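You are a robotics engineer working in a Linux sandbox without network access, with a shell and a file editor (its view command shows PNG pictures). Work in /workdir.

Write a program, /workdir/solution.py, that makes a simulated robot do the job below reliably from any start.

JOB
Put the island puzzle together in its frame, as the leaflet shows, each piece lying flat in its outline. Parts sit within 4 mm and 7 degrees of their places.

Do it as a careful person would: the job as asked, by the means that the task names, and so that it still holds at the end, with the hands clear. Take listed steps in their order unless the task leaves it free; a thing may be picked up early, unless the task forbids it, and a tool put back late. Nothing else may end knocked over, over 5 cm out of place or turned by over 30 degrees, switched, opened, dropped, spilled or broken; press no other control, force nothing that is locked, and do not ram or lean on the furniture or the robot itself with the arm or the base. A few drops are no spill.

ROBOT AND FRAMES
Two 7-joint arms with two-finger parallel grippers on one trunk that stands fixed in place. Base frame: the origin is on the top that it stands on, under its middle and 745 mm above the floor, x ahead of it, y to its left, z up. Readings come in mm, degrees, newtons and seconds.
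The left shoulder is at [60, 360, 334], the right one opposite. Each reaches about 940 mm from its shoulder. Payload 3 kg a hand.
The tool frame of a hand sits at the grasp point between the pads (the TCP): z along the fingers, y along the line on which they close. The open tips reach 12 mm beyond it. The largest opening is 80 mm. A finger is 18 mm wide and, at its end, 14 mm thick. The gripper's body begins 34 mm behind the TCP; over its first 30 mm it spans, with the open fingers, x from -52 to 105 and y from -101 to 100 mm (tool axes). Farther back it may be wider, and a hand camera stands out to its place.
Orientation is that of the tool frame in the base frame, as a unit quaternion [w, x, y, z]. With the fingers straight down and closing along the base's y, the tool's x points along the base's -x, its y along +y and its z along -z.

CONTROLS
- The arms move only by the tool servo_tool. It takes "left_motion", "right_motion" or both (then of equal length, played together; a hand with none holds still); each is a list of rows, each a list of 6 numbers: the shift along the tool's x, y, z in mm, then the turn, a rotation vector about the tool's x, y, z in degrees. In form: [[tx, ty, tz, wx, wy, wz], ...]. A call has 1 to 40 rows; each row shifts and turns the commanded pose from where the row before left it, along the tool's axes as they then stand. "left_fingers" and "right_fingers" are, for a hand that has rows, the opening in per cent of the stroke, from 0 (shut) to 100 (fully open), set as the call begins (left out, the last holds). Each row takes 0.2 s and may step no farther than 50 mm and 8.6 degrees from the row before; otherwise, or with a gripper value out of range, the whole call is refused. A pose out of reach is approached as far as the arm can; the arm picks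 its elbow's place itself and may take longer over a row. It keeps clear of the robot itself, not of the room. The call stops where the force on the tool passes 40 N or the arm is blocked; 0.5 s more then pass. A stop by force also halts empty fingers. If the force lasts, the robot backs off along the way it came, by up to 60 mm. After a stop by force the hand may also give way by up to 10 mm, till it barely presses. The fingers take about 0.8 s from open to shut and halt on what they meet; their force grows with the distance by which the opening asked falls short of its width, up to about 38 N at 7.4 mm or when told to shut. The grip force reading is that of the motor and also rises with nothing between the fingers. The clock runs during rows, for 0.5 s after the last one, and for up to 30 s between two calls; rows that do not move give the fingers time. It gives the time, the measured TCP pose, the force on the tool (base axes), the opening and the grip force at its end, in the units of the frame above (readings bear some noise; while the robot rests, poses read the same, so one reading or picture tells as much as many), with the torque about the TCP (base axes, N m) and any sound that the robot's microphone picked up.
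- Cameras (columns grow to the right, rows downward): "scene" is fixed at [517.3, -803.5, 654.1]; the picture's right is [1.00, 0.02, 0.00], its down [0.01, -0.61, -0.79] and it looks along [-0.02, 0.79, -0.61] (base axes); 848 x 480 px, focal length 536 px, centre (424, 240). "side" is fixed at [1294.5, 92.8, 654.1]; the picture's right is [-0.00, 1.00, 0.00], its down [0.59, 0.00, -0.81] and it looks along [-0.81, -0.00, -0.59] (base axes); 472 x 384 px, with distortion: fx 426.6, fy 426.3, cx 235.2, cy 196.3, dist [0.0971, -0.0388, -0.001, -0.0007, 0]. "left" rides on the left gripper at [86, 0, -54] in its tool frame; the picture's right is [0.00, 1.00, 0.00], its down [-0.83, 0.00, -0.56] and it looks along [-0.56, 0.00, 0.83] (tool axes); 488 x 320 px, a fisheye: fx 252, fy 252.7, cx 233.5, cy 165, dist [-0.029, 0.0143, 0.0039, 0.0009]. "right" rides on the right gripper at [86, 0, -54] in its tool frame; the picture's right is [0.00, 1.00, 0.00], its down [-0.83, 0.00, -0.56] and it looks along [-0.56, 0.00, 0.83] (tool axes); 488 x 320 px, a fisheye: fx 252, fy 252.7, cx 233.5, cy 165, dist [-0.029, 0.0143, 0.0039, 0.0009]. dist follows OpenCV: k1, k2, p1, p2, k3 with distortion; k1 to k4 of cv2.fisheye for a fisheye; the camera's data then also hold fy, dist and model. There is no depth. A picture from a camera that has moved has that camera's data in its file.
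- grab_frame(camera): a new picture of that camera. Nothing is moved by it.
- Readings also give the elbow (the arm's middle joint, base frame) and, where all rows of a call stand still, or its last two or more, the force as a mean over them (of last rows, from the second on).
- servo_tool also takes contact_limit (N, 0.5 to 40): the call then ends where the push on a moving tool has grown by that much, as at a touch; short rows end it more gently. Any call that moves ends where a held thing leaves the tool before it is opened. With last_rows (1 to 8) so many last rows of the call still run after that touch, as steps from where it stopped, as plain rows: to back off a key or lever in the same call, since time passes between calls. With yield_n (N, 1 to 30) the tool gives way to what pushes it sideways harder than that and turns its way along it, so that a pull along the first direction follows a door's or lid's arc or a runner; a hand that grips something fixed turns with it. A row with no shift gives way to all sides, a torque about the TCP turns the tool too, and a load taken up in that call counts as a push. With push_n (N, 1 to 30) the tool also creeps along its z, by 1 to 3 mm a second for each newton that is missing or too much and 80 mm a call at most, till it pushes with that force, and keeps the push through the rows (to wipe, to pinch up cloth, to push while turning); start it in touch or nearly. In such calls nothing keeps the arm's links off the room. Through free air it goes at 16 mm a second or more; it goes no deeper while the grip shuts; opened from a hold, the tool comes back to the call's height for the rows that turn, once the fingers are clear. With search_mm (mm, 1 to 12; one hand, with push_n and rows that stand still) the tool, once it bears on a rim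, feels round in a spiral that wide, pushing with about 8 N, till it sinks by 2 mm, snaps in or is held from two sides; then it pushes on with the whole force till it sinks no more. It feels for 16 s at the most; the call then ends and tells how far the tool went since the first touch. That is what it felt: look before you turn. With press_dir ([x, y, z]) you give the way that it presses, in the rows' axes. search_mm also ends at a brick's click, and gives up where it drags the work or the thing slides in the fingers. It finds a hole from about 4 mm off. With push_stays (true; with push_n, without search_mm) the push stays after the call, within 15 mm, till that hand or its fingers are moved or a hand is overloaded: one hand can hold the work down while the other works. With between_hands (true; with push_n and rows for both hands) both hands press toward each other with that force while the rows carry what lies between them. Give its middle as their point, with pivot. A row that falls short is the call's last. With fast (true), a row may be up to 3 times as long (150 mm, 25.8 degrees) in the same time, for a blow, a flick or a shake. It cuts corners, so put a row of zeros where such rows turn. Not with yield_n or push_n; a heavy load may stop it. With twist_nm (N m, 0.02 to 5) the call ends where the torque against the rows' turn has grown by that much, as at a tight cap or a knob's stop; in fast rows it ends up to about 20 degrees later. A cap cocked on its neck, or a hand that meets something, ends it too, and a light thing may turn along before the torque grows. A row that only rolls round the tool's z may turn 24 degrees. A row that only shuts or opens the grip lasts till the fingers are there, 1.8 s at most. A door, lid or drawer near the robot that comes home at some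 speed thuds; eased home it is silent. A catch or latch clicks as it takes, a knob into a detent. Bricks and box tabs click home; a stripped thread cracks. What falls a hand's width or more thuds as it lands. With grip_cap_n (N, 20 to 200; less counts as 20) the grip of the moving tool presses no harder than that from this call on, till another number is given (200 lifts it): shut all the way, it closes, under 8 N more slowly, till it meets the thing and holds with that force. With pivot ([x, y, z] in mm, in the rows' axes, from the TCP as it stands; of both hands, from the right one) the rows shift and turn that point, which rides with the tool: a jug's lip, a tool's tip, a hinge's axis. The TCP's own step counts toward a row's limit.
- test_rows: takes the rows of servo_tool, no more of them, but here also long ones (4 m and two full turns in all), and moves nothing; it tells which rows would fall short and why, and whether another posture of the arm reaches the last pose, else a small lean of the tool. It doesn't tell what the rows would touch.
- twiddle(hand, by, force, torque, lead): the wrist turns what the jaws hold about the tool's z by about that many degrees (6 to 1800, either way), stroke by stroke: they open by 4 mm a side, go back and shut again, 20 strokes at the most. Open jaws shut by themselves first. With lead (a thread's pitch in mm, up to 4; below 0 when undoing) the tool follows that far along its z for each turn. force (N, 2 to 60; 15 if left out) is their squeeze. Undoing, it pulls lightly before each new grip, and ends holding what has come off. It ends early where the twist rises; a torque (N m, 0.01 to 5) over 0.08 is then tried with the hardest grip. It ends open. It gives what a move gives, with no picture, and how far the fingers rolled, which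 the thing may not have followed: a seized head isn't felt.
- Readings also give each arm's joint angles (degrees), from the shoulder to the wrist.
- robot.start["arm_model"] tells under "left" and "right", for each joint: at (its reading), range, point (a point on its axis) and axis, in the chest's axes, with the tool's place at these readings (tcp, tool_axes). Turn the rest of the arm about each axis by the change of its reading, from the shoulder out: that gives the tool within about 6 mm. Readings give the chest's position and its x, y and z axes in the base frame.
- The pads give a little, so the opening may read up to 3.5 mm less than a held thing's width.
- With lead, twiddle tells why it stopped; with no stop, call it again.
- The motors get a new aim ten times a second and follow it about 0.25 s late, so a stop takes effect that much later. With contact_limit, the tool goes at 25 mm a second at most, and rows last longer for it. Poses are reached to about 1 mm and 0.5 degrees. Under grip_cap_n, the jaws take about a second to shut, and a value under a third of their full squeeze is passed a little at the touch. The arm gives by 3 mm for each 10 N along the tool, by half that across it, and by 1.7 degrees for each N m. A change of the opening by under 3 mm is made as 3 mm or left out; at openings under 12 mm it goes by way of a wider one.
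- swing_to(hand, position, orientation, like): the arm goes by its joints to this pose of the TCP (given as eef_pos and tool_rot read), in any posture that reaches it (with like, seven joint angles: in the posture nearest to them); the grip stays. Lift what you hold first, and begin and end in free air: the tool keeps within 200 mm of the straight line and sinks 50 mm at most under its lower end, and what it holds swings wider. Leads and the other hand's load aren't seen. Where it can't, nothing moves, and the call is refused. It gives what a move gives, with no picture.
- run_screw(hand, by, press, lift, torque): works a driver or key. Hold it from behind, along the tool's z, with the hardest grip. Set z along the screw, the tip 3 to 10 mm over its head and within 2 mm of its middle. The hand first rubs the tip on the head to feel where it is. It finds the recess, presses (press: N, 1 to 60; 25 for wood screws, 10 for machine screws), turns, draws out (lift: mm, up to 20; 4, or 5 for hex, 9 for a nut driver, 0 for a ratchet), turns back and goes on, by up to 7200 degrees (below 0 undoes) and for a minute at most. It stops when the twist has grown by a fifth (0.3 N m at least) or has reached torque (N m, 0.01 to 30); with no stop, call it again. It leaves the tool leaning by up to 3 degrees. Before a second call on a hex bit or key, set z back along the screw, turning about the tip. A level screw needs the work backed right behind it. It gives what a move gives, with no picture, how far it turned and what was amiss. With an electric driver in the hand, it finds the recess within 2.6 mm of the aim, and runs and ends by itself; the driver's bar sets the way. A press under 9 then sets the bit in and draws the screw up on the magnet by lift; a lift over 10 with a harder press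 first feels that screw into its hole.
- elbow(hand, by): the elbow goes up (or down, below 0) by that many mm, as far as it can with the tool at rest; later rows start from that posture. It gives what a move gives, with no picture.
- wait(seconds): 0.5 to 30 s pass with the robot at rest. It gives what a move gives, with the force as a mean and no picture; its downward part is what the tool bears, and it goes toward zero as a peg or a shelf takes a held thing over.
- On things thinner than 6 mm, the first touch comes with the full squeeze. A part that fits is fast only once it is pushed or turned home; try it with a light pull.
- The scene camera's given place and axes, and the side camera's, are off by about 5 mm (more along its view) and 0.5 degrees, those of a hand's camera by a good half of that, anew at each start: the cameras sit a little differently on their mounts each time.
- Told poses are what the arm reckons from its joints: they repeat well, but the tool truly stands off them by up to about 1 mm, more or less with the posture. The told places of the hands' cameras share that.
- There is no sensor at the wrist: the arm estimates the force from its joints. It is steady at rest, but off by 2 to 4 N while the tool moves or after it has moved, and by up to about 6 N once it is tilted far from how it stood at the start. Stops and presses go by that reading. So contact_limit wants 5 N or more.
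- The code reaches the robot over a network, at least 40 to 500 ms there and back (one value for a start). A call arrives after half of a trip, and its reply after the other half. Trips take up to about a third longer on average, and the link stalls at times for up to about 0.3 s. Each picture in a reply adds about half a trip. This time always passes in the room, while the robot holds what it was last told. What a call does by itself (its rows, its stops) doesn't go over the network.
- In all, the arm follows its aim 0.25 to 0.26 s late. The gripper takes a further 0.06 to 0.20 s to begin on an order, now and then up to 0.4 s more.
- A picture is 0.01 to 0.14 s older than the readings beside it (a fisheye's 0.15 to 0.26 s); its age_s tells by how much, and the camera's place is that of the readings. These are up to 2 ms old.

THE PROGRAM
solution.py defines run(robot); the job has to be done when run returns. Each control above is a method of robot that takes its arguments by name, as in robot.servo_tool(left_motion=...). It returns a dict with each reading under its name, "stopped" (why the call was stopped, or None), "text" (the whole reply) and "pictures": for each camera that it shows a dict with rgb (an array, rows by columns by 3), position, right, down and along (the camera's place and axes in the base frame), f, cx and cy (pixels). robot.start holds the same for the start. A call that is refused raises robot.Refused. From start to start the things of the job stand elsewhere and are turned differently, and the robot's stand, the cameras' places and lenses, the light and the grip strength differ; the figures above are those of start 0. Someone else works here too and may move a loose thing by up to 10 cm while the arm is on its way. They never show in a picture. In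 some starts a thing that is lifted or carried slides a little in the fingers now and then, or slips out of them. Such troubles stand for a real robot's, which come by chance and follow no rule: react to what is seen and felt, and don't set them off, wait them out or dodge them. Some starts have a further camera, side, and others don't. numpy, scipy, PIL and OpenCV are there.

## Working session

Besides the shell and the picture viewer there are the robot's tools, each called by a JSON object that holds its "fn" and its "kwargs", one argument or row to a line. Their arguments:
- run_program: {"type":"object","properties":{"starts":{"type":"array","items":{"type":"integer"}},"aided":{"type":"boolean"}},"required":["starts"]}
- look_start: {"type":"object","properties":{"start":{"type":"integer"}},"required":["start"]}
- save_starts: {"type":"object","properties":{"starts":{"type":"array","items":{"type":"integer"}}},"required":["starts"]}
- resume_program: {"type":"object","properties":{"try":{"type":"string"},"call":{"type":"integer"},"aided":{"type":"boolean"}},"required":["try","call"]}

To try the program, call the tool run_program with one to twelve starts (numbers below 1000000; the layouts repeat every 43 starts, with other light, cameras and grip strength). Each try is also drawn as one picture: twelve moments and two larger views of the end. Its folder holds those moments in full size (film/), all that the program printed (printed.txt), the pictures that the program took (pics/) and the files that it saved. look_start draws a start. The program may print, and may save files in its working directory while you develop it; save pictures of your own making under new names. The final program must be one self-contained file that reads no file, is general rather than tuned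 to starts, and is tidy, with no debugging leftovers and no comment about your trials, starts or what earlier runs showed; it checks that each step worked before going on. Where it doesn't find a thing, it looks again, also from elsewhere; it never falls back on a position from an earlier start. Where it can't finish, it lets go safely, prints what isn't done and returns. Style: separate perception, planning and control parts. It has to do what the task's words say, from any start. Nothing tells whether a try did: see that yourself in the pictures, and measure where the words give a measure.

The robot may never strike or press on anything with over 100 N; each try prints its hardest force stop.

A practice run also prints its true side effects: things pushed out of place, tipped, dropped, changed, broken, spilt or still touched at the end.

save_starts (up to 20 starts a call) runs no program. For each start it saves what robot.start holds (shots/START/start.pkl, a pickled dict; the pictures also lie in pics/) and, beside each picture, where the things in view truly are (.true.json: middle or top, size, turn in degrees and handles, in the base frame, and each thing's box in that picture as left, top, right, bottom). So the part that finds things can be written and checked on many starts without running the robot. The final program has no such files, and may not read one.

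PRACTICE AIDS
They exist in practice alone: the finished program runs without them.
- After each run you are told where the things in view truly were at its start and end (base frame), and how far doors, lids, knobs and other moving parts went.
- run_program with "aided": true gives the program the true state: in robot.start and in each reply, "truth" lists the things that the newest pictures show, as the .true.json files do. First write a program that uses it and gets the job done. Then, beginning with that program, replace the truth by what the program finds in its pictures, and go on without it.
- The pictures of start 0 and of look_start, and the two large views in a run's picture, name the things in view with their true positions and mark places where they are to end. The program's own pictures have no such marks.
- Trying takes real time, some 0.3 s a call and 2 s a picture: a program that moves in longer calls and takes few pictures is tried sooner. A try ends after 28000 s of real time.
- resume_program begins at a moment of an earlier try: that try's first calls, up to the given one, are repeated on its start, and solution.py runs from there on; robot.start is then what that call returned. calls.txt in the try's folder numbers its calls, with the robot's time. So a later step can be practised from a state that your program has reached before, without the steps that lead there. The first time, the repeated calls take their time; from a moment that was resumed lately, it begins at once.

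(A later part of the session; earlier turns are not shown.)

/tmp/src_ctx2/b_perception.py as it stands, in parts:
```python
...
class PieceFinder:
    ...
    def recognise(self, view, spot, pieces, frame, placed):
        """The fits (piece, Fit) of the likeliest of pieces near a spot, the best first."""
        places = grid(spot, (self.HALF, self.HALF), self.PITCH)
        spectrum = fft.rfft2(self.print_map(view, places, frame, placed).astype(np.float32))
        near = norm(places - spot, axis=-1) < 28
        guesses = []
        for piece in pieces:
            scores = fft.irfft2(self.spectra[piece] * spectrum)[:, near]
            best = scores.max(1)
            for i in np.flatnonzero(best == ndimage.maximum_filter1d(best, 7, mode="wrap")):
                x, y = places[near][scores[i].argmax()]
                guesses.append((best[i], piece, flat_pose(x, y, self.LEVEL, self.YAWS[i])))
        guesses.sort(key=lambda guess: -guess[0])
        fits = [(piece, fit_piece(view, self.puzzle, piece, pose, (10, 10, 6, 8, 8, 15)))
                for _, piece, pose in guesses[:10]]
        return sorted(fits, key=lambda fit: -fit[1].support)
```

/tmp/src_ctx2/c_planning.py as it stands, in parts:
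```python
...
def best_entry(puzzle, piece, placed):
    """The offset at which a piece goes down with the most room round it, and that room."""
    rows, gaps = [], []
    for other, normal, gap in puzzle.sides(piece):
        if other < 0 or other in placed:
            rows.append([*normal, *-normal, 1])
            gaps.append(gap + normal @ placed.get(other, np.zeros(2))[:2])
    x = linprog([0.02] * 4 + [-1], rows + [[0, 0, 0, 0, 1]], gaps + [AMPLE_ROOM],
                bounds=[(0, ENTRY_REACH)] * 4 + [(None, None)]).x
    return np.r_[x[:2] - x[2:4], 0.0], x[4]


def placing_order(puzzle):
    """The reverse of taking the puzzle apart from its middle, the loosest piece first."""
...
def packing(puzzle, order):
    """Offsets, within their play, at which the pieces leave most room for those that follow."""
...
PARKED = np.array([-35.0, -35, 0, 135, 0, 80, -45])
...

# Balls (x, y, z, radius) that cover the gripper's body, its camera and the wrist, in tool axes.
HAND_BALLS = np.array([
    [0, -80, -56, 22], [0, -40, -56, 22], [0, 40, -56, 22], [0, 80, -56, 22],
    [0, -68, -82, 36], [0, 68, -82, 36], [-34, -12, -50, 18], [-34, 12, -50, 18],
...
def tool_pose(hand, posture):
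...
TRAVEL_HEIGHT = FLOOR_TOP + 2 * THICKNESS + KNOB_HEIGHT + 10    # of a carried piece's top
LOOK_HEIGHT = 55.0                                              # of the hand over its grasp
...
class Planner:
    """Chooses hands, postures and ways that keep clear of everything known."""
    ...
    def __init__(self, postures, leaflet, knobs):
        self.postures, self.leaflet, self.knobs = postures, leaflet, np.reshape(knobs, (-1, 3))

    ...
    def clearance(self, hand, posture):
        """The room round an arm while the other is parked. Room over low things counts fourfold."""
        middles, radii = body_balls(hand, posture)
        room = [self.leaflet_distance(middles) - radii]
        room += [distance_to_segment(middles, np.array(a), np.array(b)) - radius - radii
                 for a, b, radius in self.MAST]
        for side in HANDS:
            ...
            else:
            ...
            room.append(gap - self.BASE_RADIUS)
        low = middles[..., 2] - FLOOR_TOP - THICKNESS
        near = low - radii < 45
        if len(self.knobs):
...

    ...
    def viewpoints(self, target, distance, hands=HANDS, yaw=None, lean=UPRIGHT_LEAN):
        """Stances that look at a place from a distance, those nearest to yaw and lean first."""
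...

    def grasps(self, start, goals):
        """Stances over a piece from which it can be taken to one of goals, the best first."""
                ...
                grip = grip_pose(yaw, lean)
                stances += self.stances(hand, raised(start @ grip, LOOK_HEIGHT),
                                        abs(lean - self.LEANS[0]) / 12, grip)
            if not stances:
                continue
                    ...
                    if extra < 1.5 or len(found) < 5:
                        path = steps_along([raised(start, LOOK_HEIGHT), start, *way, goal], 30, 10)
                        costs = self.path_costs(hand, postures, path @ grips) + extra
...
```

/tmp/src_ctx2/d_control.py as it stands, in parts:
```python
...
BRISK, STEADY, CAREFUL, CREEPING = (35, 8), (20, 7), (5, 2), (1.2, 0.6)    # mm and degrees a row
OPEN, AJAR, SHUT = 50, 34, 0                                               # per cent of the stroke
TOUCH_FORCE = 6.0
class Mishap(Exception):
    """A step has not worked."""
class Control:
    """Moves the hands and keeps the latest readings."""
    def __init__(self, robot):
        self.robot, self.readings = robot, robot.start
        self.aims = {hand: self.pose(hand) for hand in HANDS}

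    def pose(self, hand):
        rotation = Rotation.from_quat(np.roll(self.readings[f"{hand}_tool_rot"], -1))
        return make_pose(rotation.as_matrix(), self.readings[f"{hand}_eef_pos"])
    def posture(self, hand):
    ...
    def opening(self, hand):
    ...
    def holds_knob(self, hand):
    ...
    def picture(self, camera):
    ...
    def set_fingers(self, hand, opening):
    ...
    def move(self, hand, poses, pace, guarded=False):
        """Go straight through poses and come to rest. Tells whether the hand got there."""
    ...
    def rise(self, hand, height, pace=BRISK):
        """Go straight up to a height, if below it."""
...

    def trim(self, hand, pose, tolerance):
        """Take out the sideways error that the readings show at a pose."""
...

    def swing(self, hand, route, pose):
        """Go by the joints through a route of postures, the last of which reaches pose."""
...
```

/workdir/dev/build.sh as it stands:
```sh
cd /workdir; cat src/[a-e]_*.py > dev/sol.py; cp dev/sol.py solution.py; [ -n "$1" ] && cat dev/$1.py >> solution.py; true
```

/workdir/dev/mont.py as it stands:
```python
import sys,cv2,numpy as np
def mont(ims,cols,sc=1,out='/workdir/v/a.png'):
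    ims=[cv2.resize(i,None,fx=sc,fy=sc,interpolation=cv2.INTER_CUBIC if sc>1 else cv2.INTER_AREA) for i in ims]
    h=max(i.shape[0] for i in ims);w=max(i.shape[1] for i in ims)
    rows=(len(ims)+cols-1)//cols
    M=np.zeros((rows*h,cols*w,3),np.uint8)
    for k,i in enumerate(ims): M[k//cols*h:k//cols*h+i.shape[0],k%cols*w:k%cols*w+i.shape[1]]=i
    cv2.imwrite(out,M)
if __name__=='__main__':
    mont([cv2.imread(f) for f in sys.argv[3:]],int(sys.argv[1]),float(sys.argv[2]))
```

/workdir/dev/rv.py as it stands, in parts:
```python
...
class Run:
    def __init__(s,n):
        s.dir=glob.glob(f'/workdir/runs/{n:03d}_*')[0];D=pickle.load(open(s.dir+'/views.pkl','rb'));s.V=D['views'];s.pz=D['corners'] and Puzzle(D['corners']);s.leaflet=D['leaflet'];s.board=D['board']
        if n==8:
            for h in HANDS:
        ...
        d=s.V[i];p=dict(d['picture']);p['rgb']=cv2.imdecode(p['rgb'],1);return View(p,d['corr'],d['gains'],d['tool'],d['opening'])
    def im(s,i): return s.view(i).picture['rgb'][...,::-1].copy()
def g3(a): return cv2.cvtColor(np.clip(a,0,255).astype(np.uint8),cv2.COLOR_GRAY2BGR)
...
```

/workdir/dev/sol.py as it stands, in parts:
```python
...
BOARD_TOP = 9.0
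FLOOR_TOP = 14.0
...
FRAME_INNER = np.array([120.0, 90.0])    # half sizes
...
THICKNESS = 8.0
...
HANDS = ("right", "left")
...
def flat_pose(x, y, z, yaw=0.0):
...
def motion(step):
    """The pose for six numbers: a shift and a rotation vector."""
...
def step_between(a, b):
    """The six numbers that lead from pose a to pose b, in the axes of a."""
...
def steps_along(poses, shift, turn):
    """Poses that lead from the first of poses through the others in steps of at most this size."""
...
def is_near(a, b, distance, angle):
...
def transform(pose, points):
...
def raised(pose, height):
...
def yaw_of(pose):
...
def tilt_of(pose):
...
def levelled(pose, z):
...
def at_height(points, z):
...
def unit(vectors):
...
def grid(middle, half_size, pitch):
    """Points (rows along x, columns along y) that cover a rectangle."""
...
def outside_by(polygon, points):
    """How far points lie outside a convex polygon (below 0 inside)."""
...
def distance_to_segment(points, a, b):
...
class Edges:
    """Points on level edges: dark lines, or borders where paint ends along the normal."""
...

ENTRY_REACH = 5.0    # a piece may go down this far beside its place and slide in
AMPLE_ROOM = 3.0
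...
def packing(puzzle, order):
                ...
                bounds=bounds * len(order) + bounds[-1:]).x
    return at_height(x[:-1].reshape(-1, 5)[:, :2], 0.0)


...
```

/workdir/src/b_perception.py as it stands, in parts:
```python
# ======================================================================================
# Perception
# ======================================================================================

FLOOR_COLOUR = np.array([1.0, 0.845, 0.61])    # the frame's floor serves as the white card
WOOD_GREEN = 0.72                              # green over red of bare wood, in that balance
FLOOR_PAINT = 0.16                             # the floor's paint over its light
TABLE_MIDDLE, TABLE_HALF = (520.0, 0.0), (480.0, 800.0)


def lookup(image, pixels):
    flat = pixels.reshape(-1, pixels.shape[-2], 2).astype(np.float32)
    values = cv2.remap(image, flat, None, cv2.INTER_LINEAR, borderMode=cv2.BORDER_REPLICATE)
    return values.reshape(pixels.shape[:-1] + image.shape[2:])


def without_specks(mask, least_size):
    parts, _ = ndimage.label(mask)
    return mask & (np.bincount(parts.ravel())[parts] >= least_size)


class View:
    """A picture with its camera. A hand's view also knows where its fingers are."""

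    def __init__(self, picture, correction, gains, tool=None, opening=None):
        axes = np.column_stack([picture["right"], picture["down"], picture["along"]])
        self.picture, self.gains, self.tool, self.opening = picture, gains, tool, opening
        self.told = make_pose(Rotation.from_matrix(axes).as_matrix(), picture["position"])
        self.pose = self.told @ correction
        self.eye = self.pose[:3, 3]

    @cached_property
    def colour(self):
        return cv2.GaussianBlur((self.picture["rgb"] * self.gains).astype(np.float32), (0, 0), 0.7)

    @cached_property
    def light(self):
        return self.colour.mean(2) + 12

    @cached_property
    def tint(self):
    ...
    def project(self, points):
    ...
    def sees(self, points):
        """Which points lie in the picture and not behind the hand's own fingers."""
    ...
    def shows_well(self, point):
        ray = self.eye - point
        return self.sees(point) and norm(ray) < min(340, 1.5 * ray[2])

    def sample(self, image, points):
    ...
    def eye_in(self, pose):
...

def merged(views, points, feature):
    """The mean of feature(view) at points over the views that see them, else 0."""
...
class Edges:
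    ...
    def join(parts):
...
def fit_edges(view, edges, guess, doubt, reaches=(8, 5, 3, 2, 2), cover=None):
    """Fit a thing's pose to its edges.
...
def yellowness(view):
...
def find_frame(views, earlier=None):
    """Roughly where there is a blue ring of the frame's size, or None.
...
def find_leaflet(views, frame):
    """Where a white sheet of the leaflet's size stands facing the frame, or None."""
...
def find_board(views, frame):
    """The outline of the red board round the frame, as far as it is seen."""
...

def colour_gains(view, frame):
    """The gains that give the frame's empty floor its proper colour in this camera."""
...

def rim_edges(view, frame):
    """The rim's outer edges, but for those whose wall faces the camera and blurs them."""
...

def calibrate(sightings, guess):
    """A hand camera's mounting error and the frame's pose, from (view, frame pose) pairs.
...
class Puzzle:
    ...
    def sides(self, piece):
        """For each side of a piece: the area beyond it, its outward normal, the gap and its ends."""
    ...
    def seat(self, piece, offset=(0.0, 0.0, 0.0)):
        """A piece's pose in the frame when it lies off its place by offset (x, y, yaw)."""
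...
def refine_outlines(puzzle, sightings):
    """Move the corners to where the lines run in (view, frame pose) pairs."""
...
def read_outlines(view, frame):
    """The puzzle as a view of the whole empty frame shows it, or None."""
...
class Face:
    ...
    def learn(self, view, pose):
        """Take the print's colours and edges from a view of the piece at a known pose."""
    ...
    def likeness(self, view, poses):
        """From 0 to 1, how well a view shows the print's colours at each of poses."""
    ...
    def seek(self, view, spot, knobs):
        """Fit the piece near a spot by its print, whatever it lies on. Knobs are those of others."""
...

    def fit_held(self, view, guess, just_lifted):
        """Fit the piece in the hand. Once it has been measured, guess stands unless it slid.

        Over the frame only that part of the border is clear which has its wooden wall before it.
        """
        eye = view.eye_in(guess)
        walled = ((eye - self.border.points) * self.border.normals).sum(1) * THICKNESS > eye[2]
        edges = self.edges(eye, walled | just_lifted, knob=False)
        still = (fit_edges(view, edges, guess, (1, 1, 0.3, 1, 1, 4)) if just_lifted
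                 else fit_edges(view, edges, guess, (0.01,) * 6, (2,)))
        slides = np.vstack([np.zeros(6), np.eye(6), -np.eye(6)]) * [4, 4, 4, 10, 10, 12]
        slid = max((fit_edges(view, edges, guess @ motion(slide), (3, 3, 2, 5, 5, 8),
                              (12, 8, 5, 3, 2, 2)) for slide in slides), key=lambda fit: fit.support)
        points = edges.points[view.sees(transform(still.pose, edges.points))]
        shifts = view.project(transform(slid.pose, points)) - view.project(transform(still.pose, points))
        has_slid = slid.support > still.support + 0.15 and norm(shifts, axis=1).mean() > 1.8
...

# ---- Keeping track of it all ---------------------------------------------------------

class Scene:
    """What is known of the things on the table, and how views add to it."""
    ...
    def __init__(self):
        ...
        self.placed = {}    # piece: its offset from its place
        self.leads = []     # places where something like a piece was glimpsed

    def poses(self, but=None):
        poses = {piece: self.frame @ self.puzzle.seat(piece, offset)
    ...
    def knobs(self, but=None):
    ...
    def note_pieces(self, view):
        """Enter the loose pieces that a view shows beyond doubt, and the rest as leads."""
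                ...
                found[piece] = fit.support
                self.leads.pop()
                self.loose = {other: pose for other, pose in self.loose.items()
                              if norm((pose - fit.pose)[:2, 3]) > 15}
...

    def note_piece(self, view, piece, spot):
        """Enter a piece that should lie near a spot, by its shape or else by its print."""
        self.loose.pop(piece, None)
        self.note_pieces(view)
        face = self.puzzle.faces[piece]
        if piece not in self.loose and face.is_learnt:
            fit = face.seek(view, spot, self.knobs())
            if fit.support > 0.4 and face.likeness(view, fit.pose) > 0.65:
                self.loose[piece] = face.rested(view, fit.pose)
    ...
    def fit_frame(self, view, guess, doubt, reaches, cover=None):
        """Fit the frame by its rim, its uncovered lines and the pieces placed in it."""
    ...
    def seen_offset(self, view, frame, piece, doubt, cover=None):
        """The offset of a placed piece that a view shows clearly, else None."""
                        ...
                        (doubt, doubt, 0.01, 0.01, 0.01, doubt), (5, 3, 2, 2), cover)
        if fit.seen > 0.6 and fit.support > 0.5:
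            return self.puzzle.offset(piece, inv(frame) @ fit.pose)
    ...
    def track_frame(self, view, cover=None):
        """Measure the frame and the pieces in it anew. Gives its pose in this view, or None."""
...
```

```bash
cd /workdir && python - <<'EOF'
s=open('src/b_perception.py').read()
a=s.index('    def fit_held(self');b=s.index('# ---- Keeping track of it all')
s=s[:a]+'''    def fit_held(self, view, guess, just_lifted):
        """Fit the piece in the hand. Once it has been measured, guess stands unless it has slid."""
        still = (self.fit(view, guess, (1, 1, 0.3, 1, 1, 4)) if just_lifted
                 else self.fit(view, guess, (0.001,) * 6, (2,)))
        slides = np.vstack([np.zeros(6), np.eye(6), -np.eye(6)]) * [4, 4, 4, 10, 10, 12]
        slid = max((self.fit(view, guess @ motion(slide), (3, 3, 3, 6, 6, 8), (12, 8, 5, 3, 2, 2))
                    for slide in slides), key=lambda fit: fit.support)
        points = self.border.points[view.sees(transform(guess, self.border.points))]
        before, after = (view.project(transform(fit.pose, points)) for fit in (still, slid))
        if slid.support > still.support + 0.15 and norm(after - before, axis=1).mean() > 2.2:
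            return slid
        return replace(still, support=max(still.support, slid.support))


'''+s[b:]
s=s.replace("min(340, 1.5 * ray[2])","min(340, 1.7 * ray[2])")
s=s.replace('''def merged(views, points, feature):''','''class Camera:
    """Turns a camera's pictures into views, with what has been learnt about that camera."""

    def __init__(self):
        self.correction, self.gains, self.mounts = np.eye(4), np.ones(3), []

    def view(self, picture, tool=None, opening=None):
        view = View(picture, self.correction, self.gains, tool, opening)
        if tool is not None:    # an arm creeps between its readings and the picture
            self.mounts.append(step_between(tool, view.told))
            view.tool = view.told @ inv(motion(np.median(self.mounts, 0)))
        return view


def merged(views, points, feature):''')
s=s.replace('''        self.leads = []     # places where something like a piece was glimpsed

    def poses(''','''        self.lost = {}      # piece: the place where it was last
        self.leads = []     # places where something like a piece was glimpsed

    def lose(self, piece, pose):
        self.loose.pop(piece, None)
        self.placed.pop(piece, None)
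        self.lost[piece] = pose[:2, 3]

    def poses(''')
s=s.replace('''                self.leads.pop()
''','''                self.leads[-1] = self.loose.get(piece, fit.pose)[:2, 3]
''')
s=s.replace('''    def note_piece(self, view, piece, spot):
        """Enter a piece that should lie near a spot, by its shape or else by its print."""
        self.loose.pop(piece, None)
        self.note_pieces(view)
        face = self.puzzle.faces[piece]
        if piece not in self.loose and face.is_learnt:
            fit = face.seek(view, spot, self.knobs())
''','''    def note_lost(self, view, piece):
        """Enter a lost piece if a view shows it, by its shape or else by its print."""
        self.note_pieces(view)
        face = self.puzzle.faces[piece]
        if piece not in self.loose and face.is_learnt:
            fit = face.seek(view, self.lost[piece], self.knobs())
''')
s=s.replace("if fit.seen > 0.6 and fit.support > 0.5:","if fit.seen > 0.6 and fit.support > 0.45:")
s+='''
    def seat_error(self, piece, sightings):
        """How far a placed piece is off (x, y, height, yaw), from (view, frame pose) pairs.

        None unless two of them show it clearly from different sides.
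        """
        rows, offsets = [], []
        for view, frame in sightings:
            offset = self.seen_offset(view, frame, piece, 3.0)
            if offset is not None:
                eye = view.eye_in(frame @ self.puzzle.seat(piece))
                rows += [[1, 0, -eye[0] / eye[2], 0], [0, 1, -eye[1] / eye[2], 0], [0, 0, 0, 1]]
                offsets += list(offset)
        if len(rows) < 6:
            return None
        error, _, _, strengths = np.linalg.lstsq(np.array(rows), offsets, rcond=None)
        return error if strengths.min() > 0.25 else None
'''
open('src/b_perception.py','w').write(s)

s=open('src/c_planning.py').read()
s=s.replace('''    for other, normal, gap in puzzle.sides(piece):
        if other < 0 or other in placed:
            rows.append([*normal, *-normal, 1])
            gaps.append(gap + normal @ placed.get(other, np.zeros(2))[:2])
''','''    for other, normal, gap, ends in puzzle.sides(piece):
        if other in placed:
            shift = puzzle.seat(other, placed[other]) @ inv(puzzle.seat(other))
            gap += min((transform(shift, at_height(ends, 0.0))[:, :2] - ends) @ normal)
        if other in placed or other < 0:
            rows.append([*normal, *-normal, 1])
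            gaps.append(gap)
''')
s=s.replace("for other, normal, gap in puzzle.sides(piece):\n            row","for other, normal, gap, _ in puzzle.sides(piece):\n            row")
s=s.replace('''# Balls (x, y, z, radius) that cover the gripper's body, its camera and the wrist, in tool axes.
HAND_BALLS = np.array([
''','''# Balls (x, y, z, radius) in tool axes that cover the two fingers, then the gripper's body,
# its camera and the wrist.
HAND_BALLS = np.array([
    [0, -35, -12, 28], [0, 35, -12, 28],
''')
s=s.replace('''        low = middles[..., 2] - FLOOR_TOP - THICKNESS
''','''        middles, radii = middles[..., 2:, :], radii[2:]
        low = middles[..., 2] - FLOOR_TOP - THICKNESS
''')
s=s.replace("self.postures, self.leaflet, self.knobs = postures, leaflet, np.reshape(knobs, (-1, 3))","self.postures, self.leaflet, self.knobs = postures, leaflet, knobs")
s=s.replace('''    def grasps(self, start, goals):''','''    def fingers_fit(self, pose):
        """Whether the open fingers keep clear of the other knobs at a pose."""
        tips = transform(pose, [[0, -28, 5], [0, 28, 5]])
        return (distance_to_segment(self.knobs, *tips) > 18).all()

    def grasps(self, start, goals):''')
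s=s.replace('''                stances += self.stances(hand, raised(start @ grip, LOOK_HEIGHT),
                                        abs(lean - self.LEANS[0]) / 12, grip)
''','''                if self.fingers_fit(start @ grip):
                    stances += self.stances(hand, above @ grip, abs(lean - self.LEANS[0]) / 12, grip)
''')
s=s.replace('''the best first."""
        found = []
        for hand in HANDS:
            stances = []''','''the best first."""
        found, above = [], start @ flat_pose(0, 0, LOOK_HEIGHT)
        for hand in HANDS:
            stances = []''')
s=s.replace("steps_along([raised(start, LOOK_HEIGHT), start, *way, goal], 30, 10)","steps_along([above, start, *way, goal], 30, 10)")
open('src/c_planning.py','w').write(s)

s=open('src/d_control.py').read()
s=s.replace("OPEN, AJAR, SHUT = 50, 34, 0                                               #","WIDE, OPEN, AJAR, SHUT = 100, 50, 34, 0                                    #")
s=s.replace('''for hand in HANDS}

    def pose''','''for hand in HANDS}
        self.strays = {hand: np.zeros(2) for hand in HANDS}

    def pose''')
a=s.index('    def trim(');b=s.index('    def swing(')
s=s[:a]+'''    def lower(self, hand, poses):
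        """Creep down through poses, allowing for how the arm has strayed sideways in that before."""
        poses = [flat_pose(*-self.strays[hand], 0) @ pose for pose in poses]
        arrived = self.move(hand, poses, CREEPING, guarded=True)
        if arrived:
            self.strays[hand] += ((self.pose(hand) - poses[-1])[:2, 3] - self.strays[hand]) / 3
        return arrived

'''+s[b:]
open('src/d_control.py','w').write(s)

open('src/e_job.py','w').write('''

# ======================================================================================
# The job
# ======================================================================================

SAFE_HEIGHT = 400.0
HOVER = THICKNESS + 4    # of a piece over its place, before it goes in
NUDGES = np.array([[0, 0, 0], [0, 0, 0], [1, 0, 0], [-1, 0, 0], [0, 1, 0], [0, -1, 0]])
LEAST_ROOM = 0.6
SEATED = np.array([3.2, 1.8, 5.0])    # how far a piece may seem off: sideways, up and turned
ATTEMPTS, ROUNDS = 6, 4               # for each piece in a round, and rounds over all pieces


@dataclass
class Hold:
    """A piece in a hand, with the tool's pose on it and the pose from which it was taken."""
    piece: int
    hand: str
    grip: np.ndarray
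    origin: np.ndarray


class Job:
    """The steps of the work, each checked before the next."""

    def __init__(self, robot):
        self.control, self.scene = Control(robot), Scene()
        self.cameras = {name: Camera() for name in robot.start["pictures"]}
        self.random = np.random.default_rng(0)
        self.order = self.packing = self.hold = None

    # ---- Getting about and looking ----

    def planner(self, piece=None):
        postures = {hand: self.control.posture(hand) for hand in HANDS}
        return Planner(postures, self.scene.leaflet, self.scene.knobs(but=piece))

    def park(self, hand):
        if abs(self.control.posture(hand) - PARKED).max() > 12:
            route = self.planner().route(hand, PARKED)
            if route is None:
                raise Mishap(f"the {hand} arm has no free way back")
            self.control.swing(hand, route, tool_pose(hand, PARKED))

    def go_to(self, stances):
        """Take up the first of stances to which there is a way, with the other arm parked."""
        reason = "no arm has a way there"
        for stance in stances[:12]:
            route = self.planner().route(stance.hand, stance.posture)
            if route is None:
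                continue
            self.park(HANDS[stance.hand == HANDS[0]])
            try:
                self.control.swing(stance.hand, route, stance.pose)
                return stance
            except Mishap as mishap:
                reason = mishap
        raise Mishap(reason)

    def view(self, camera):
        hand = (self.control.pose(camera), self.control.opening(camera)) if camera in HANDS else ()
        return self.cameras[camera].view(self.control.picture(camera), *hand)

    def look_at(self, place, distance, **wishes):
        stances = self.planner().viewpoints(np.r_[place, FLOOR_TOP], distance, **wishes)
        return self.view(self.go_to(stances).hand)

    def look_at_frame(self, distance, turn, **wishes):
        frame = self.scene.frame
        return self.look_at(frame[:2, 3], distance, yaw=yaw_of(frame) + turn, **wishes)

    # ---- Getting to know the workplace ----

    def find_workplace(self):
        """Find the frame, the leaflet and the board, first from afar and then from above."""
        scene = self.scene
        for hand in HANDS:
            self.control.rise(hand, SAFE_HEIGHT)
        views = [self.view(camera) for camera in self.cameras if camera not in HANDS]
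        for hand in HANDS:
            self.park(hand)
        scene.frame = find_frame(views)
        for y in (0, -300, 300):
            if scene.frame is None:
                scene.frame = find_frame([self.look_at([TABLE_MIDDLE[0], y], 520)])
        if scene.frame is None:
            raise Mishap("the frame is not to be seen")
        views = [balanced(view, scene.frame) for view in views]
        leaflet = find_leaflet(views, scene.frame)
        facing = yaw_of(scene.frame if leaflet is None else leaflet) - 90
        for turn in (0, 180, 90, -90):
            view = self.look_at(scene.frame[:2, 3], 520, yaw=facing + turn)
            frame = find_frame([view])
            if frame is not None:
                views.append(balanced(view, frame))
                scene.frame, leaflet = frame, find_leaflet(views, frame)
                if leaflet is not None:
                    scene.leaflet, scene.board = leaflet, find_board(views, frame)
                    return views
        raise Mishap("the frame and the leaflet are not to be made out")

    def study_frame(self, hand):
        """Look at the frame from several sides to read its outlines and calibrate a camera."""
        scene, camera, sightings = self.scene, self.cameras[hand], []
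        for turn, lean, distance in ((-90, 27, 270), (-150, 15, 200), (0, 10, 200), (70, 20, 190),
                                     (90, 27, 290), (-90, 20, 310), (-45, 15, 220), (30, 27, 220)):
            view = self.look_at_frame(distance, turn, hands=[hand], lean=lean)
            if not sightings:
                view = balanced(view, scene.frame)
                camera.gains = view.gains
            rough = fit_rim(view, scene.frame).pose
            fit = scene.fit_frame(view, rough, (3, 3, 3, 1, 1, 1), (4, 3, 2, 2))
            if fit.support < 0.7:
                continue
            sightings.append((view, fit.pose))
            scene.puzzle = scene.puzzle or read_outlines(view, fit.pose)
            camera.correction, scene.frame, spread = calibrate(sightings, fit.pose)
            if scene.puzzle and len(sightings) >= 4 and spread < 0.8:
                return sightings
        raise Mishap(f"the {hand} camera does not show the frame clearly")

    def prepare(self):
        scene = self.scene
        scene.puzzle, views = None, self.find_workplace()
        sightings = [sighting for hand in HANDS for sighting in self.study_frame(hand)]
        scene.puzzle = refine_outlines(scene.puzzle, sightings)
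        for view in views + [view for view, _ in sightings]:
            scene.note_pieces(view)
        self.order = placing_order(scene.puzzle)
        self.packing = packing(scene.puzzle, self.order)
        self.search(self.order, scene.frame[:2, 3])

    # ---- Finding things again ----

    def search(self, pieces, place):
        """Follow the leads, then sweep the table, going on from a place until pieces are found."""
        scene, visited = self.scene, []
        sweep = [transform(scene.frame, [x, y, 0])[:2]
                 for x in (0, -220, -420, 220, 420) for y in (-170, 0, 170)]
        while set(pieces) - set(scene.poses()) and sweep and len(visited) < 30:
            known = [pose[:2, 3] for pose in scene.loose.values()] + visited
            leads = [lead for lead in scene.leads if all(norm(lead - other) > 35 for other in known)]
            place = min(leads or sweep, key=lambda other: norm(other - place)
                        + 5 * max(outside_by(scene.board, other), 0))
            visited.append(place)
            sweep = [other for other in sweep if norm(other - place) > 50]
            try:
                scene.note_pieces(self.look_at(place, 230))
            except Mishap:
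                continue

    def find(self, piece):
        scene = self.scene
        if piece not in scene.loose and piece in scene.lost:
            view = self.look_at(scene.lost[piece], 190, yaw=self.random.uniform(-90, 90))
            scene.note_lost(view, piece)
        self.search([piece], scene.lost.get(piece, scene.frame[:2, 3]))
        if piece not in scene.loose:
            raise Mishap("it is not to be found")

    def find_frame_again(self):
        scene = self.scene
        for turn in (-90, 90, 0):
            if scene.track_frame(self.look_at_frame(270, turn)) is not None:
                return
            view = self.look_at_frame(500, turn)
            rough = find_frame([view], scene.frame)
            if rough is not None:
                scene.frame = levelled(fit_rim(view, rough).pose, FLOOR_TOP)
        raise Mishap("the frame is not to be found again")

    # ---- Moving a piece ----

    def resting_places(self, piece, start):
        scene = self.scene
        taken = [(scene.puzzle.faces[other].shape, pose)
                 for other, pose in scene.poses(but=piece).items()]
        return resting_places(start, scene.board, scene.frame, taken)

    def choose_grasps(self, piece, variety):
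        """Grasps that take a piece to its place, or else to where it can be gripped anew."""
        planner, start = self.planner(piece), self.scene.loose[piece]
        direct = planner.grasps(start, [self.scene.frame @ self.scene.puzzle.seat(piece)])
        grasps = [replace(grasp, goal=None) for grasp in direct]
        if not direct or direct[0].cost > 7 or variety > 2:
            grasps += [replace(grasp, cost=grasp.cost + 3)
                       for grasp in planner.grasps(start, self.resting_places(piece, start))]
        return sorted(grasps, key=lambda grasp: grasp.cost + self.random.uniform(0, variety))

    def approach(self, piece, variety):
        """Bring a hand over a piece and make sure that the piece still lies there."""
        scene, face = self.scene, self.scene.puzzle.faces[piece]
        for _ in range(4):
            self.find(piece)
            expected = scene.loose[piece]
            grasp = self.go_to(self.choose_grasps(piece, variety))
            view = self.view(grasp.hand)
            scene.lose(piece, expected)
            scene.note_lost(view, piece)
            if piece in scene.loose and is_near(scene.loose[piece], expected, 12, 12):
                if not face.is_learnt:
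                    face.learn(view, scene.loose[piece])
                return grasp
            variety += 1
        raise Mishap("it is not where it was seen")

    def held_pose(self):
        return self.control.aims[self.hold.hand] @ inv(self.hold.grip)

    def check_hold(self, just_lifted=False):
        """Measure how the piece sits in the hand. Gives the view and the piece's pose in it."""
        hold = self.hold
        if not self.control.holds_knob(hold.hand):
            raise Mishap("it has left the fingers")
        view = self.view(hold.hand)
        fit = self.scene.puzzle.faces[hold.piece].fit_held(view, view.tool @ inv(hold.grip), just_lifted)
        if fit.support < 0.35:
            raise Mishap("it is not to be made out in the hand")
        hold.grip = inv(fit.pose) @ view.tool
        return view, fit.pose

    def pick_up(self, piece, hand, grip):
        control, start = self.control, self.scene.loose[piece]
        control.set_fingers(hand, OPEN)
        if not (control.move(hand, [start @ flat_pose(0, 0, 28) @ grip], STEADY)
                and control.move(hand, [start @ grip], CAREFUL, guarded=True)):
            raise Mishap("the fingers did not get down to its knob")
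        control.set_fingers(hand, SHUT)
        if not control.holds_knob(hand):
            raise Mishap("the fingers missed its knob")
        centred = inv(control.pose(hand)) @ start
        centred[1, 3] = 0.0
        self.hold = Hold(piece, hand, inv(centred), start)
        control.move(hand, [raised(start @ grip, max(TRAVEL_HEIGHT - start[2, 3], 15))], STEADY)
        self.check_hold(just_lifted=True)

    def carry(self, goal):
        hold = self.hold
        way = self.planner(hold.piece).carry(hold.hand, hold.grip, self.held_pose(), goal)
        if way is None:
            raise Mishap("there is no way to carry it")
        if not self.control.move(hold.hand, way, STEADY):
            raise Mishap("it did not arrive with the hand")

    def let_go(self, hand):
        """Open the fingers just enough, draw them back and then open them wide."""
        if self.control.opening(hand) < 20:
            self.control.set_fingers(hand, AJAR)
        self.control.rise(hand, 115, STEADY)
        self.control.set_fingers(hand, WIDE)
        self.hold = None

    def put_down(self, goal):
        """Lower the held piece onto a place below it and let go."""
        control, hold = self.control, self.hold
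        if control.move(hold.hand, [raised(goal @ hold.grip, 5)], CAREFUL, guarded=True):
            control.move(hold.hand, [raised(goal @ hold.grip, -0.5)], CREEPING, guarded=True)
        self.scene.loose[hold.piece] = goal
        self.let_go(hold.hand)

    def sight_entry(self):
        """Measure the held piece and the frame in one picture. Gives the frame and the entry."""
        scene, piece = self.scene, self.hold.piece
        view, pose = self.check_hold()
        frame = scene.track_frame(view, (scene.puzzle.faces[piece].shape, pose))
        if frame is None:
            raise Mishap("the frame is not where it was")
        return frame, best_entry(scene.puzzle, piece, scene.placed)[0]

    def insert(self):
        """Lower the held piece where it has most room, slide it into its place and let go."""
        control, scene, hold = self.control, self.scene, self.hold

        def tool_at(offset, height):
            return raised(frame @ scene.puzzle.seat(hold.piece, offset), height) @ hold.grip

        frame, entry = self.sight_entry()
        way = [tool_at(entry, TRAVEL_HEIGHT - FLOOR_TOP - THICKNESS), tool_at(entry, HOVER)]
        if not control.move(hold.hand, way, CAREFUL, guarded=True):
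            raise Mishap("it did not get down to its place")
        for nudge in NUDGES:
            frame, entry = self.sight_entry()
            if control.lower(hold.hand, [tool_at(entry + nudge, HOVER), tool_at(entry + nudge, 1.5)]):
                pose = inv(frame) @ self.check_hold()[1]
                if pose[2, 3] < THICKNESS + 3.5 and tilt_of(pose) < 4:
                    break
            control.move(hold.hand, [raised(control.aims[hold.hand], 8)], CAREFUL)
        else:
            raise Mishap("it does not go in")
        rest = self.packing[hold.piece]
        control.move(hold.hand, [tool_at(rest + 0.6 * unit(rest - entry), 1.0), tool_at(rest, 1.0)],
                     CREEPING, guarded=True)
        rest = scene.puzzle.offset(hold.piece, inv(frame) @ self.held_pose())
        control.move(hold.hand, [tool_at(rest, -0.3)], CREEPING, guarded=True)
        self.let_go(hold.hand)
        scene.settle(hold.piece, rest)
        self.check_seat(self.view(hold.hand), hold.piece)

    def check_seat(self, view, piece):
        scene = self.scene
        frame = scene.track_frame(view)
        offset = None if frame is None else scene.seen_offset(view, frame, piece, 2.0)
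        if offset is None or norm(offset[:2]) > SEATED[0] or abs(offset[2]) > SEATED[2]:
            scene.lose(piece, scene.poses()[piece])
            raise Mishap("it does not lie in its outline")
        scene.placed[piece] = offset

    def move_on(self, piece, variety):
        """Take a piece to its place, or to a resting place on the way there."""
        grasp = self.approach(piece, variety)
        self.pick_up(piece, grasp.hand, grasp.grip)
        if grasp.goal is None:
            self.carry(self.scene.frame @ self.scene.puzzle.seat(piece))
            self.insert()
        else:
            self.carry(grasp.goal)
            self.check_hold()
            self.put_down(grasp.goal)

    def put_back(self):
        """Put the held piece where it came from, or at a free place, or at worst where it is."""
        hold = self.hold
        if not self.control.holds_knob(hold.hand):
            return
        goals = self.resting_places(hold.piece, self.held_pose())
        if hold.origin[2, 3] < BOARD_TOP + THICKNESS + 2:
            goals.insert(0, hold.origin)
        for goal in goals:
            try:
                self.carry(goal)
                return self.put_down(goal)
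            except Mishap:
                if not self.control.holds_knob(hold.hand):
                    return
        self.put_down(levelled(self.held_pose(), THICKNESS))

    def free_hands(self):
        if self.hold:
            self.put_back()
        if self.hold:
            self.scene.lose(self.hold.piece, self.held_pose())
        for hand in HANDS:
            if self.control.opening(hand) < 70:
                self.let_go(hand)

    # ---- The whole puzzle ----

    def make_room(self, piece):
        """Set a neighbour straight if it keeps a piece from going in."""
        scene = self.scene

        def room(placed):
            return best_entry(scene.puzzle, piece, placed)[1]

        if room(scene.placed) < LEAST_ROOM:
            other = max(scene.placed, key=lambda other: room({**scene.placed, other: self.packing[other]}))
            scene.lose(other, scene.poses()[other])
            self.place(other)

    def place(self, piece):
        for attempt in range(ATTEMPTS):
            if piece in self.scene.placed:
                return
            try:
                self.move_on(piece, attempt)
            except Mishap as mishap:
                print(f"Piece {piece}: {mishap}.")
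                self.free_hands()
                self.find_frame_again()

    def inspect(self):
        """Look at the puzzle from several sides, and give up pieces that do not lie right."""
        scene, sightings, doubtful = self.scene, [], list(self.scene.placed)
        for turn in (-90, 90, 0, 180):
            view = self.look_at_frame(250, turn, lean=8)
            frame = scene.track_frame(view)
            if frame is None:
                self.find_frame_again()
                continue
            sightings.append((view, frame))
            errors = {piece: scene.seat_error(piece, sightings) for piece in scene.placed}
            doubtful = [piece for piece, error in errors.items()
                        if error is None or (np.r_[norm(error[:2]), abs(error[2:])] > SEATED).any()]
            if not doubtful:
                break
        for piece in doubtful:
            scene.lose(piece, scene.poses()[piece])

    def work(self):
        """Go over the puzzle until it is whole. Gives what is then still not done, or None."""
        for _ in range(ROUNDS):
            try:
                if self.order is None:
                    self.prepare()
                for piece in self.order:
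                    if piece not in self.scene.placed:
                        self.make_room(piece)
                        self.place(piece)
                self.inspect()
            except Mishap as mishap:
                undone = str(mishap)
                continue
            missing = len(self.order) - len(self.scene.placed)
            if not missing:
                return None
            undone = f"{missing} of {len(self.order)} pieces do not lie in their outlines"
        return undone

    def withdraw(self):
        self.free_hands()
        for hand in HANDS:
            try:
                self.park(hand)
            except Mishap:
                self.control.rise(hand, 200)


def run(robot):
    job = Job(robot)
    try:
        undone = job.work()
    except robot.Refused as refusal:
        undone = f"the robot refused a call ({refusal})"
    finally:
        job.withdraw()
    print(f"Not done: {undone}." if undone else "The puzzle is complete.")
''')
s=open('src/b_perception.py').read()
a=s.index('def colour_gains');b=s.index('def rim_edges')
s=s[:a]+'''def balanced(view, frame):
    """The view with such gains that the frame's empty floor has its proper colour."""
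    floor = transform(frame, at_height(grid((0, 0), FRAME_INNER - 20, 8.0), 0.0))
    seen = view.sees(floor) & (view.sample(yellowness(view), floor) > 0.7)
    if seen.mean() < 0.3:
        return view
    colours = view.sample(view.colour, floor)[seen]
    gains = view.gains * FLOOR_COLOUR / np.median(colours / colours[:, 1:2], 0)
    return View(view.picture, inv(view.told) @ view.pose, gains / gains[1], view.tool, view.opening)


'''+s[b:]
s=s.replace('''def calibrate(sightings, guess):''','''def fit_rim(view, guess):
    return fit_edges(view, rim_edges(view, guess), guess, (10, 10, 6, 1, 1, 5), (14, 8, 4, 2))


def calibrate(sightings, guess):''')
s=s.replace('''    def poses(self, but=None):''','''    def settle(self, piece, offset):
        del self.loose[piece]
        self.placed[piece] = offset

    def poses(self, but=None):''')
open('src/b_perception.py','w').write(s)
EOF
cat > dev/log.py <<'EOF'


# ---- dev logging (not in the final file)
import pickle as _pk, time as _time, traceback as _tb
np.set_printoptions(suppress=True, precision=2, linewidth=200)
_LOG = []; _VIEWS = []; _J = [None]; _EV = []
def _log(*a):
    j = _J[0]; _LOG.append(f"[{j.control.readings['time_s'] if j else 0:7.1f} v{len(_VIEWS)-1}] " + " ".join(str(x) for x in a))
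def _p6(p): return np.r_[p[:3, 3], yaw_of(p), tilt_of(p)]
def _wrap(owner, name, after):
    old = owner[name] if isinstance(owner, dict) else getattr(owner, name)
    def new(*a, **k):
        try: r = old(*a, **k)
        except Mishap as m:
            if not hasattr(m, 'seen'): _log('MISHAP in', name, m)
            m.seen = 1; raise
        after(r, *a, **k); return r
    if isinstance(owner, dict): owner[name] = new
    else: setattr(owner, name, new)
def _view(r, j, cam):
    pic = dict(r.picture); pic['rgb'] = cv2.imencode('.png', pic['rgb'])[1]; S = j.scene
    _VIEWS.append(dict(cam=cam, picture=pic, corr=j.cameras[cam].correction, gains=r.gains, tool=r.tool, opening=r.opening, frame=S.frame, placed=dict(S.placed), loose=dict(S.loose), lost=dict(S.lost)))
    if j.hold: _VIEWS[-1]['held'] = (j.hold.piece, j.hold.grip, 'held' in _VIEWS[-2])
_wrap(Job, 'view', _view)
def _mv(r, c, h, poses, pace, guarded=False):
    R = c.readings; _log('  move', h, poses[-1][:3, 3], 'err', (c.pose(h) - poses[-1])[:3, 3], round(norm(step_between(c.pose(h), poses[-1])[3:]), 2), 'F', R[h + '_ft_force'], R[h + '_wrist_torque'], R[h + '_opening'], 'g' * guarded, '' if r else 'SHORT', R['stopped'] or '')
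_wrap(Control, 'move', _mv)
_wrap(Control, 'swing', lambda r, c, h, route, pose: _log('  swing', h, len(route), pose[:3, 3], c.posture(h), 'dq', abs(c.posture(h) - route[-1]).max().round(1)))
_wrap(Control, 'set_fingers', lambda r, c, h, o: o == 0 and _log('  fingers', h, o, c.opening(h), c.readings[h + '_gripper_force'], c.readings[h + '_ft_force']))
def _sv(r, c, *a, **k):
    for l in c.readings['text'].split('\n'):
        if 'sound' in l.lower() or 'heard' in l.lower(): _log('SOUND', l)
_wrap(Control, 'servo', _sv)
_wrap(Job, 'go_to', lambda r, j, s: _log('goto', r.hand, 'cost', round(r.cost, 1), 'of', len(s), 'lean', round(np.degrees(np.arcsin(r.pose[2, 0]))), '' if r.goal is None else ('STAGE', r.goal[:3, 3])))
_wrap(Scene, 'note_pieces', lambda r, S, v: _log('known', len(S.poses())))
def _rec(r, S, v, spot):
    q, fit = max(r, key=lambda f: f[1].support)
    rival = max([o.support for n, o in r if n != q or not is_near(o.pose, fit.pose, 20, 25)], default=0)
    if fit.seen > .9: _log('  rec', q, _p6(fit.pose).round(), round(fit.support, 2), round(rival, 2))
_wrap(Scene, 'recognise', _rec)
_wrap(Face, 'seek', lambda r, f, v, s, k: _log('SEEK', s, _p6(r.pose), round(r.support, 2), round(float(f.likeness(v, r.pose)), 2)))
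_wrap(Job, 'approach', lambda r, j, p, v: _log('approached', p, _p6(j.scene.loose[p])))
_wrap(Job, 'find_workplace', lambda r, j: _log('frame', _p6(j.scene.frame), 'leaflet', transform(j.scene.leaflet, [0, 96, 0]), yaw_of(j.scene.leaflet)))
for _n in ('move_on', 'prepare', 'find_frame_again', 'inspect', 'park'): _wrap(Job, _n, lambda *a, **k: None)
_G = globals()
_wrap(_G, 'calibrate', lambda r, s, g: _log('calib', step_between(np.eye(4), r[0]), _p6(r[1]), round(r[2], 2)))
_wrap(Scene, 'fit_frame', lambda r, S, v, g, *a, **k: _log('  framefit', step_between(g, r.pose), round(r.support, 2), round(r.seen, 2)))
def _fh(r, f, v, g, m):
    d = step_between(g, r.pose); _log('  held', 'SLID' if not m and norm(d) > .1 or m and norm(d[:3]) > 1.5 else '', d, 'intool', step_between(v.tool @ motion([0, 0, 0, 0, 180, 0]), r.pose)[:3], round(r.support, 2), round(r.seen, 2))
_wrap(Face, 'fit_held', _fh)
_LAST = [None]
_wrap(_G, 'fit_edges', lambda r, *a, **k: _LAST.__setitem__(0, r))
_wrap(Scene, 'seen_offset', lambda r, S, v, f, p, d, c=None: d > 1 and _log('  seat', p, r, 'want', _J[0].packing[p][:2], round(_LAST[0].support, 2), round(_LAST[0].seen, 2)))
_ERR = {}
_wrap(Scene, 'seat_error', lambda r, S, p, s: (_ERR.__setitem__(p, r), _log('error', p, r)))
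_wrap(Job, 'sight_entry', lambda r, j: _log('entry', j.hold.piece, *best_entry(j.scene.puzzle, j.hold.piece, j.scene.placed)))
_wrap(Job, '__init__', lambda r, j, robot: _J.__setitem__(0, j))
_run = run
def run(robot):
    t = _time.time()
    try: _run(robot)
    except Exception: print(_tb.format_exc()[-1500:])
    j = _J[0]; S = j.scene
    open('log.txt', 'w').write("\n".join(_LOG) + "\n")
    faces = S.puzzle and [(f.marks.points, f.marks.normals, f.dots, f.tints) for f in S.puzzle.faces]
    _pk.dump(dict(views=_VIEWS, corners=S.puzzle and S.puzzle.corners, leaflet=S.leaflet, board=S.board, faces=faces), open('views.pkl', 'wb'))
    E = [e for e in _ERR.values() if e is not None]
    print('robot s', j.control.readings['time_s'], 'real s', round(_time.time() - t), 'views', len(_VIEWS), *[f'{k} {sum(k in l for l in _LOG)}' for k in ('SHORT', 'MISHAP', 'SLID', 'SEEK', 'STAGE')], 'worst', E and abs(np.array(E)).max(0))
EOF
sh dev/build.sh log && cd dev && export OMP_NUM_THREADS=1 OPENBLAS_NUM_THREADS=1 && python t13.py | head -14 && python - <<'EOF'
from truthp import *
np.set_printoptions(precision=2)
o=placing_order(pz);P=packing(pz,o);print(o);print(P[o].T)
for i,p in enumerate(o): print(p,*best_entry(pz,p,{q:P[q] for q in o[:i]}))
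EOF
```

```text
1 [ 0.23 -0.2  -0.03  0.25 -0.17  0.14] 0.88  0.88 F0.97  0.90 F0.99 F0.89
2 [ 0.22  0.33 -0.    0.19  0.13  0.23] 0.94  0.87 F0.87  0.93 F0.85 F0.83
0 [ 0.3  -0.17  0.04  0.15  0.45 -0.  ] 0.85  0.69 F0.88  0.70 F0.87 F0.85
4 [ 0.42  0.22  0.37 -0.18  0.11 -0.01] 0.86  0.79 F0.93  0.82 F0.93 F0.9
8 [0.18 0.21 0.06 0.69 0.37 0.19] 0.89  0.80 F0.86  0.82 F0.83 F0.83
11 [ 0.32 -0.1   0.05  0.8   0.04 -0.21] 0.86  0.77 F0.87  0.81 F0.94 F0.87
12 [ 0.04 -0.16 -0.19 -0.32 -0.15 -0.31] 0.82  0.75 F0.94  0.84 F0.97 F0.87
10 [ 0.19 -0.29  0.11 -0.05 -0.14  0.07] 0.86  0.79 F0.89  0.76 F0.94 F0.79
5 [ 0.35  0.3  -0.07 -0.1   0.92  0.06] 0.80  0.82 F0.79  0.81 F0.77 F0.8
7 [ 0.17 -0.08  0.16 -0.28 -0.37 -0.26] 0.92  0.78 F0.83  0.79 F0.81 F0.83
9 [ 0.22 -0.05  0.25 -0.25 -0.29  0.1 ] 0.84  0.78 F0.8  0.77 F0.77 F0.84
3 [ 0.2  -0.   -0.02 -0.02 -0.38  0.1 ] 0.87  0.67 F0.81  0.62 F0.84 F0.85
6 [ 0.32  0.14  0.04  0.16 -0.16 -0.06] 0.88  0.61 F0.81  0.63 F0.8 F0.82
0.83 0.83
[2, 1, 0, 4, 8, 11, 12, 10, 5, 7, 9, 3, 6]
[[-0.5  -0.5  -0.5  -0.48 -1.5   0.5   0.5   0.5   0.46  0.46 -0.03 -1.5  -1.5 ]
 [ 0.36  0.37 -0.5  -0.5  -0.5  -0.5  -1.5   0.5   0.5   0.5  -1.5   0.76 -1.05]
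 [ 0.    0.    0.    0.    0.    0.    0.    0.    0.    0.    0.    0.    0.  ]]
2 [ 2.5 -2.5  0. ] 3.0
1 [ 2.5  -1.83  0.  ] 3.0
0 [5.   0.97 0.  ] 1.4718174384033005
4 [3.71 2.5  0.  ] 3.0
8 [2.13 2.5  0.  ] 3.0
11 [-1.42  5.    0.  ] 1.9189793237770087
12 [-2.5   2.18  0.  ] 3.0
10 [-5.   -1.49  0.  ] 1.9868320908741706
5 [ 1.99 -2.5   0.  ] 3.0
7 [ 0.09 -5.    0.  ] 2.313499435725707
9 [-0.26 -0.41  0.  ] 1.4718174384033031
3 [0.13 0.1  0.  ] 1.471817438403299
6 [-0.98  0.49  0.  ] 1.5865175025720148
```

```bash
cd /workdir && python - <<'EOF'
s=open('src/c_planning.py').read()
s=s.replace("ENTRY_REACH = 5.0 ","ENTRY_REACH = 8.0 ")
s=s.replace('''    return at_height(x[:-1].reshape(-1, 5)[:, :2], 0.0)
''','''    offsets = at_height(x[:-1].reshape(-1, 5)[:, :2], 0.0)
    offsets[order[-1]] = 0.0
    return offsets
''')
open('src/c_planning.py','w').write(s)
s=open('dev/rv.py').read()
s=s.replace("        if n==8:","""        for f,x in zip(s.pz.faces if s.pz else [],D.get('faces') or []): f.marks=Edges(x[0],x[1],np.zeros(len(x[0]),bool));f.dots,f.tints=x[2:]
        if n==8:""")
s=s.replace("    def im(s,i)","""    def scene(s,i):
        d=s.V[i];S=Scene();S.puzzle=s.pz;S.leaflet=s.leaflet;S.board=s.board;S.frame=d['frame'];S.placed=dict(d['placed']);S.loose=dict(d['loose']);S.lost=dict(d.get('lost',{}));return S
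    def im(s,i)""")
open('dev/rv.py','w').write(s)
EOF
sh dev/build.sh log && python -m pyflakes dev/sol.py 2>&1 | head
```

```text
python3.13: No module named pyflakes
```

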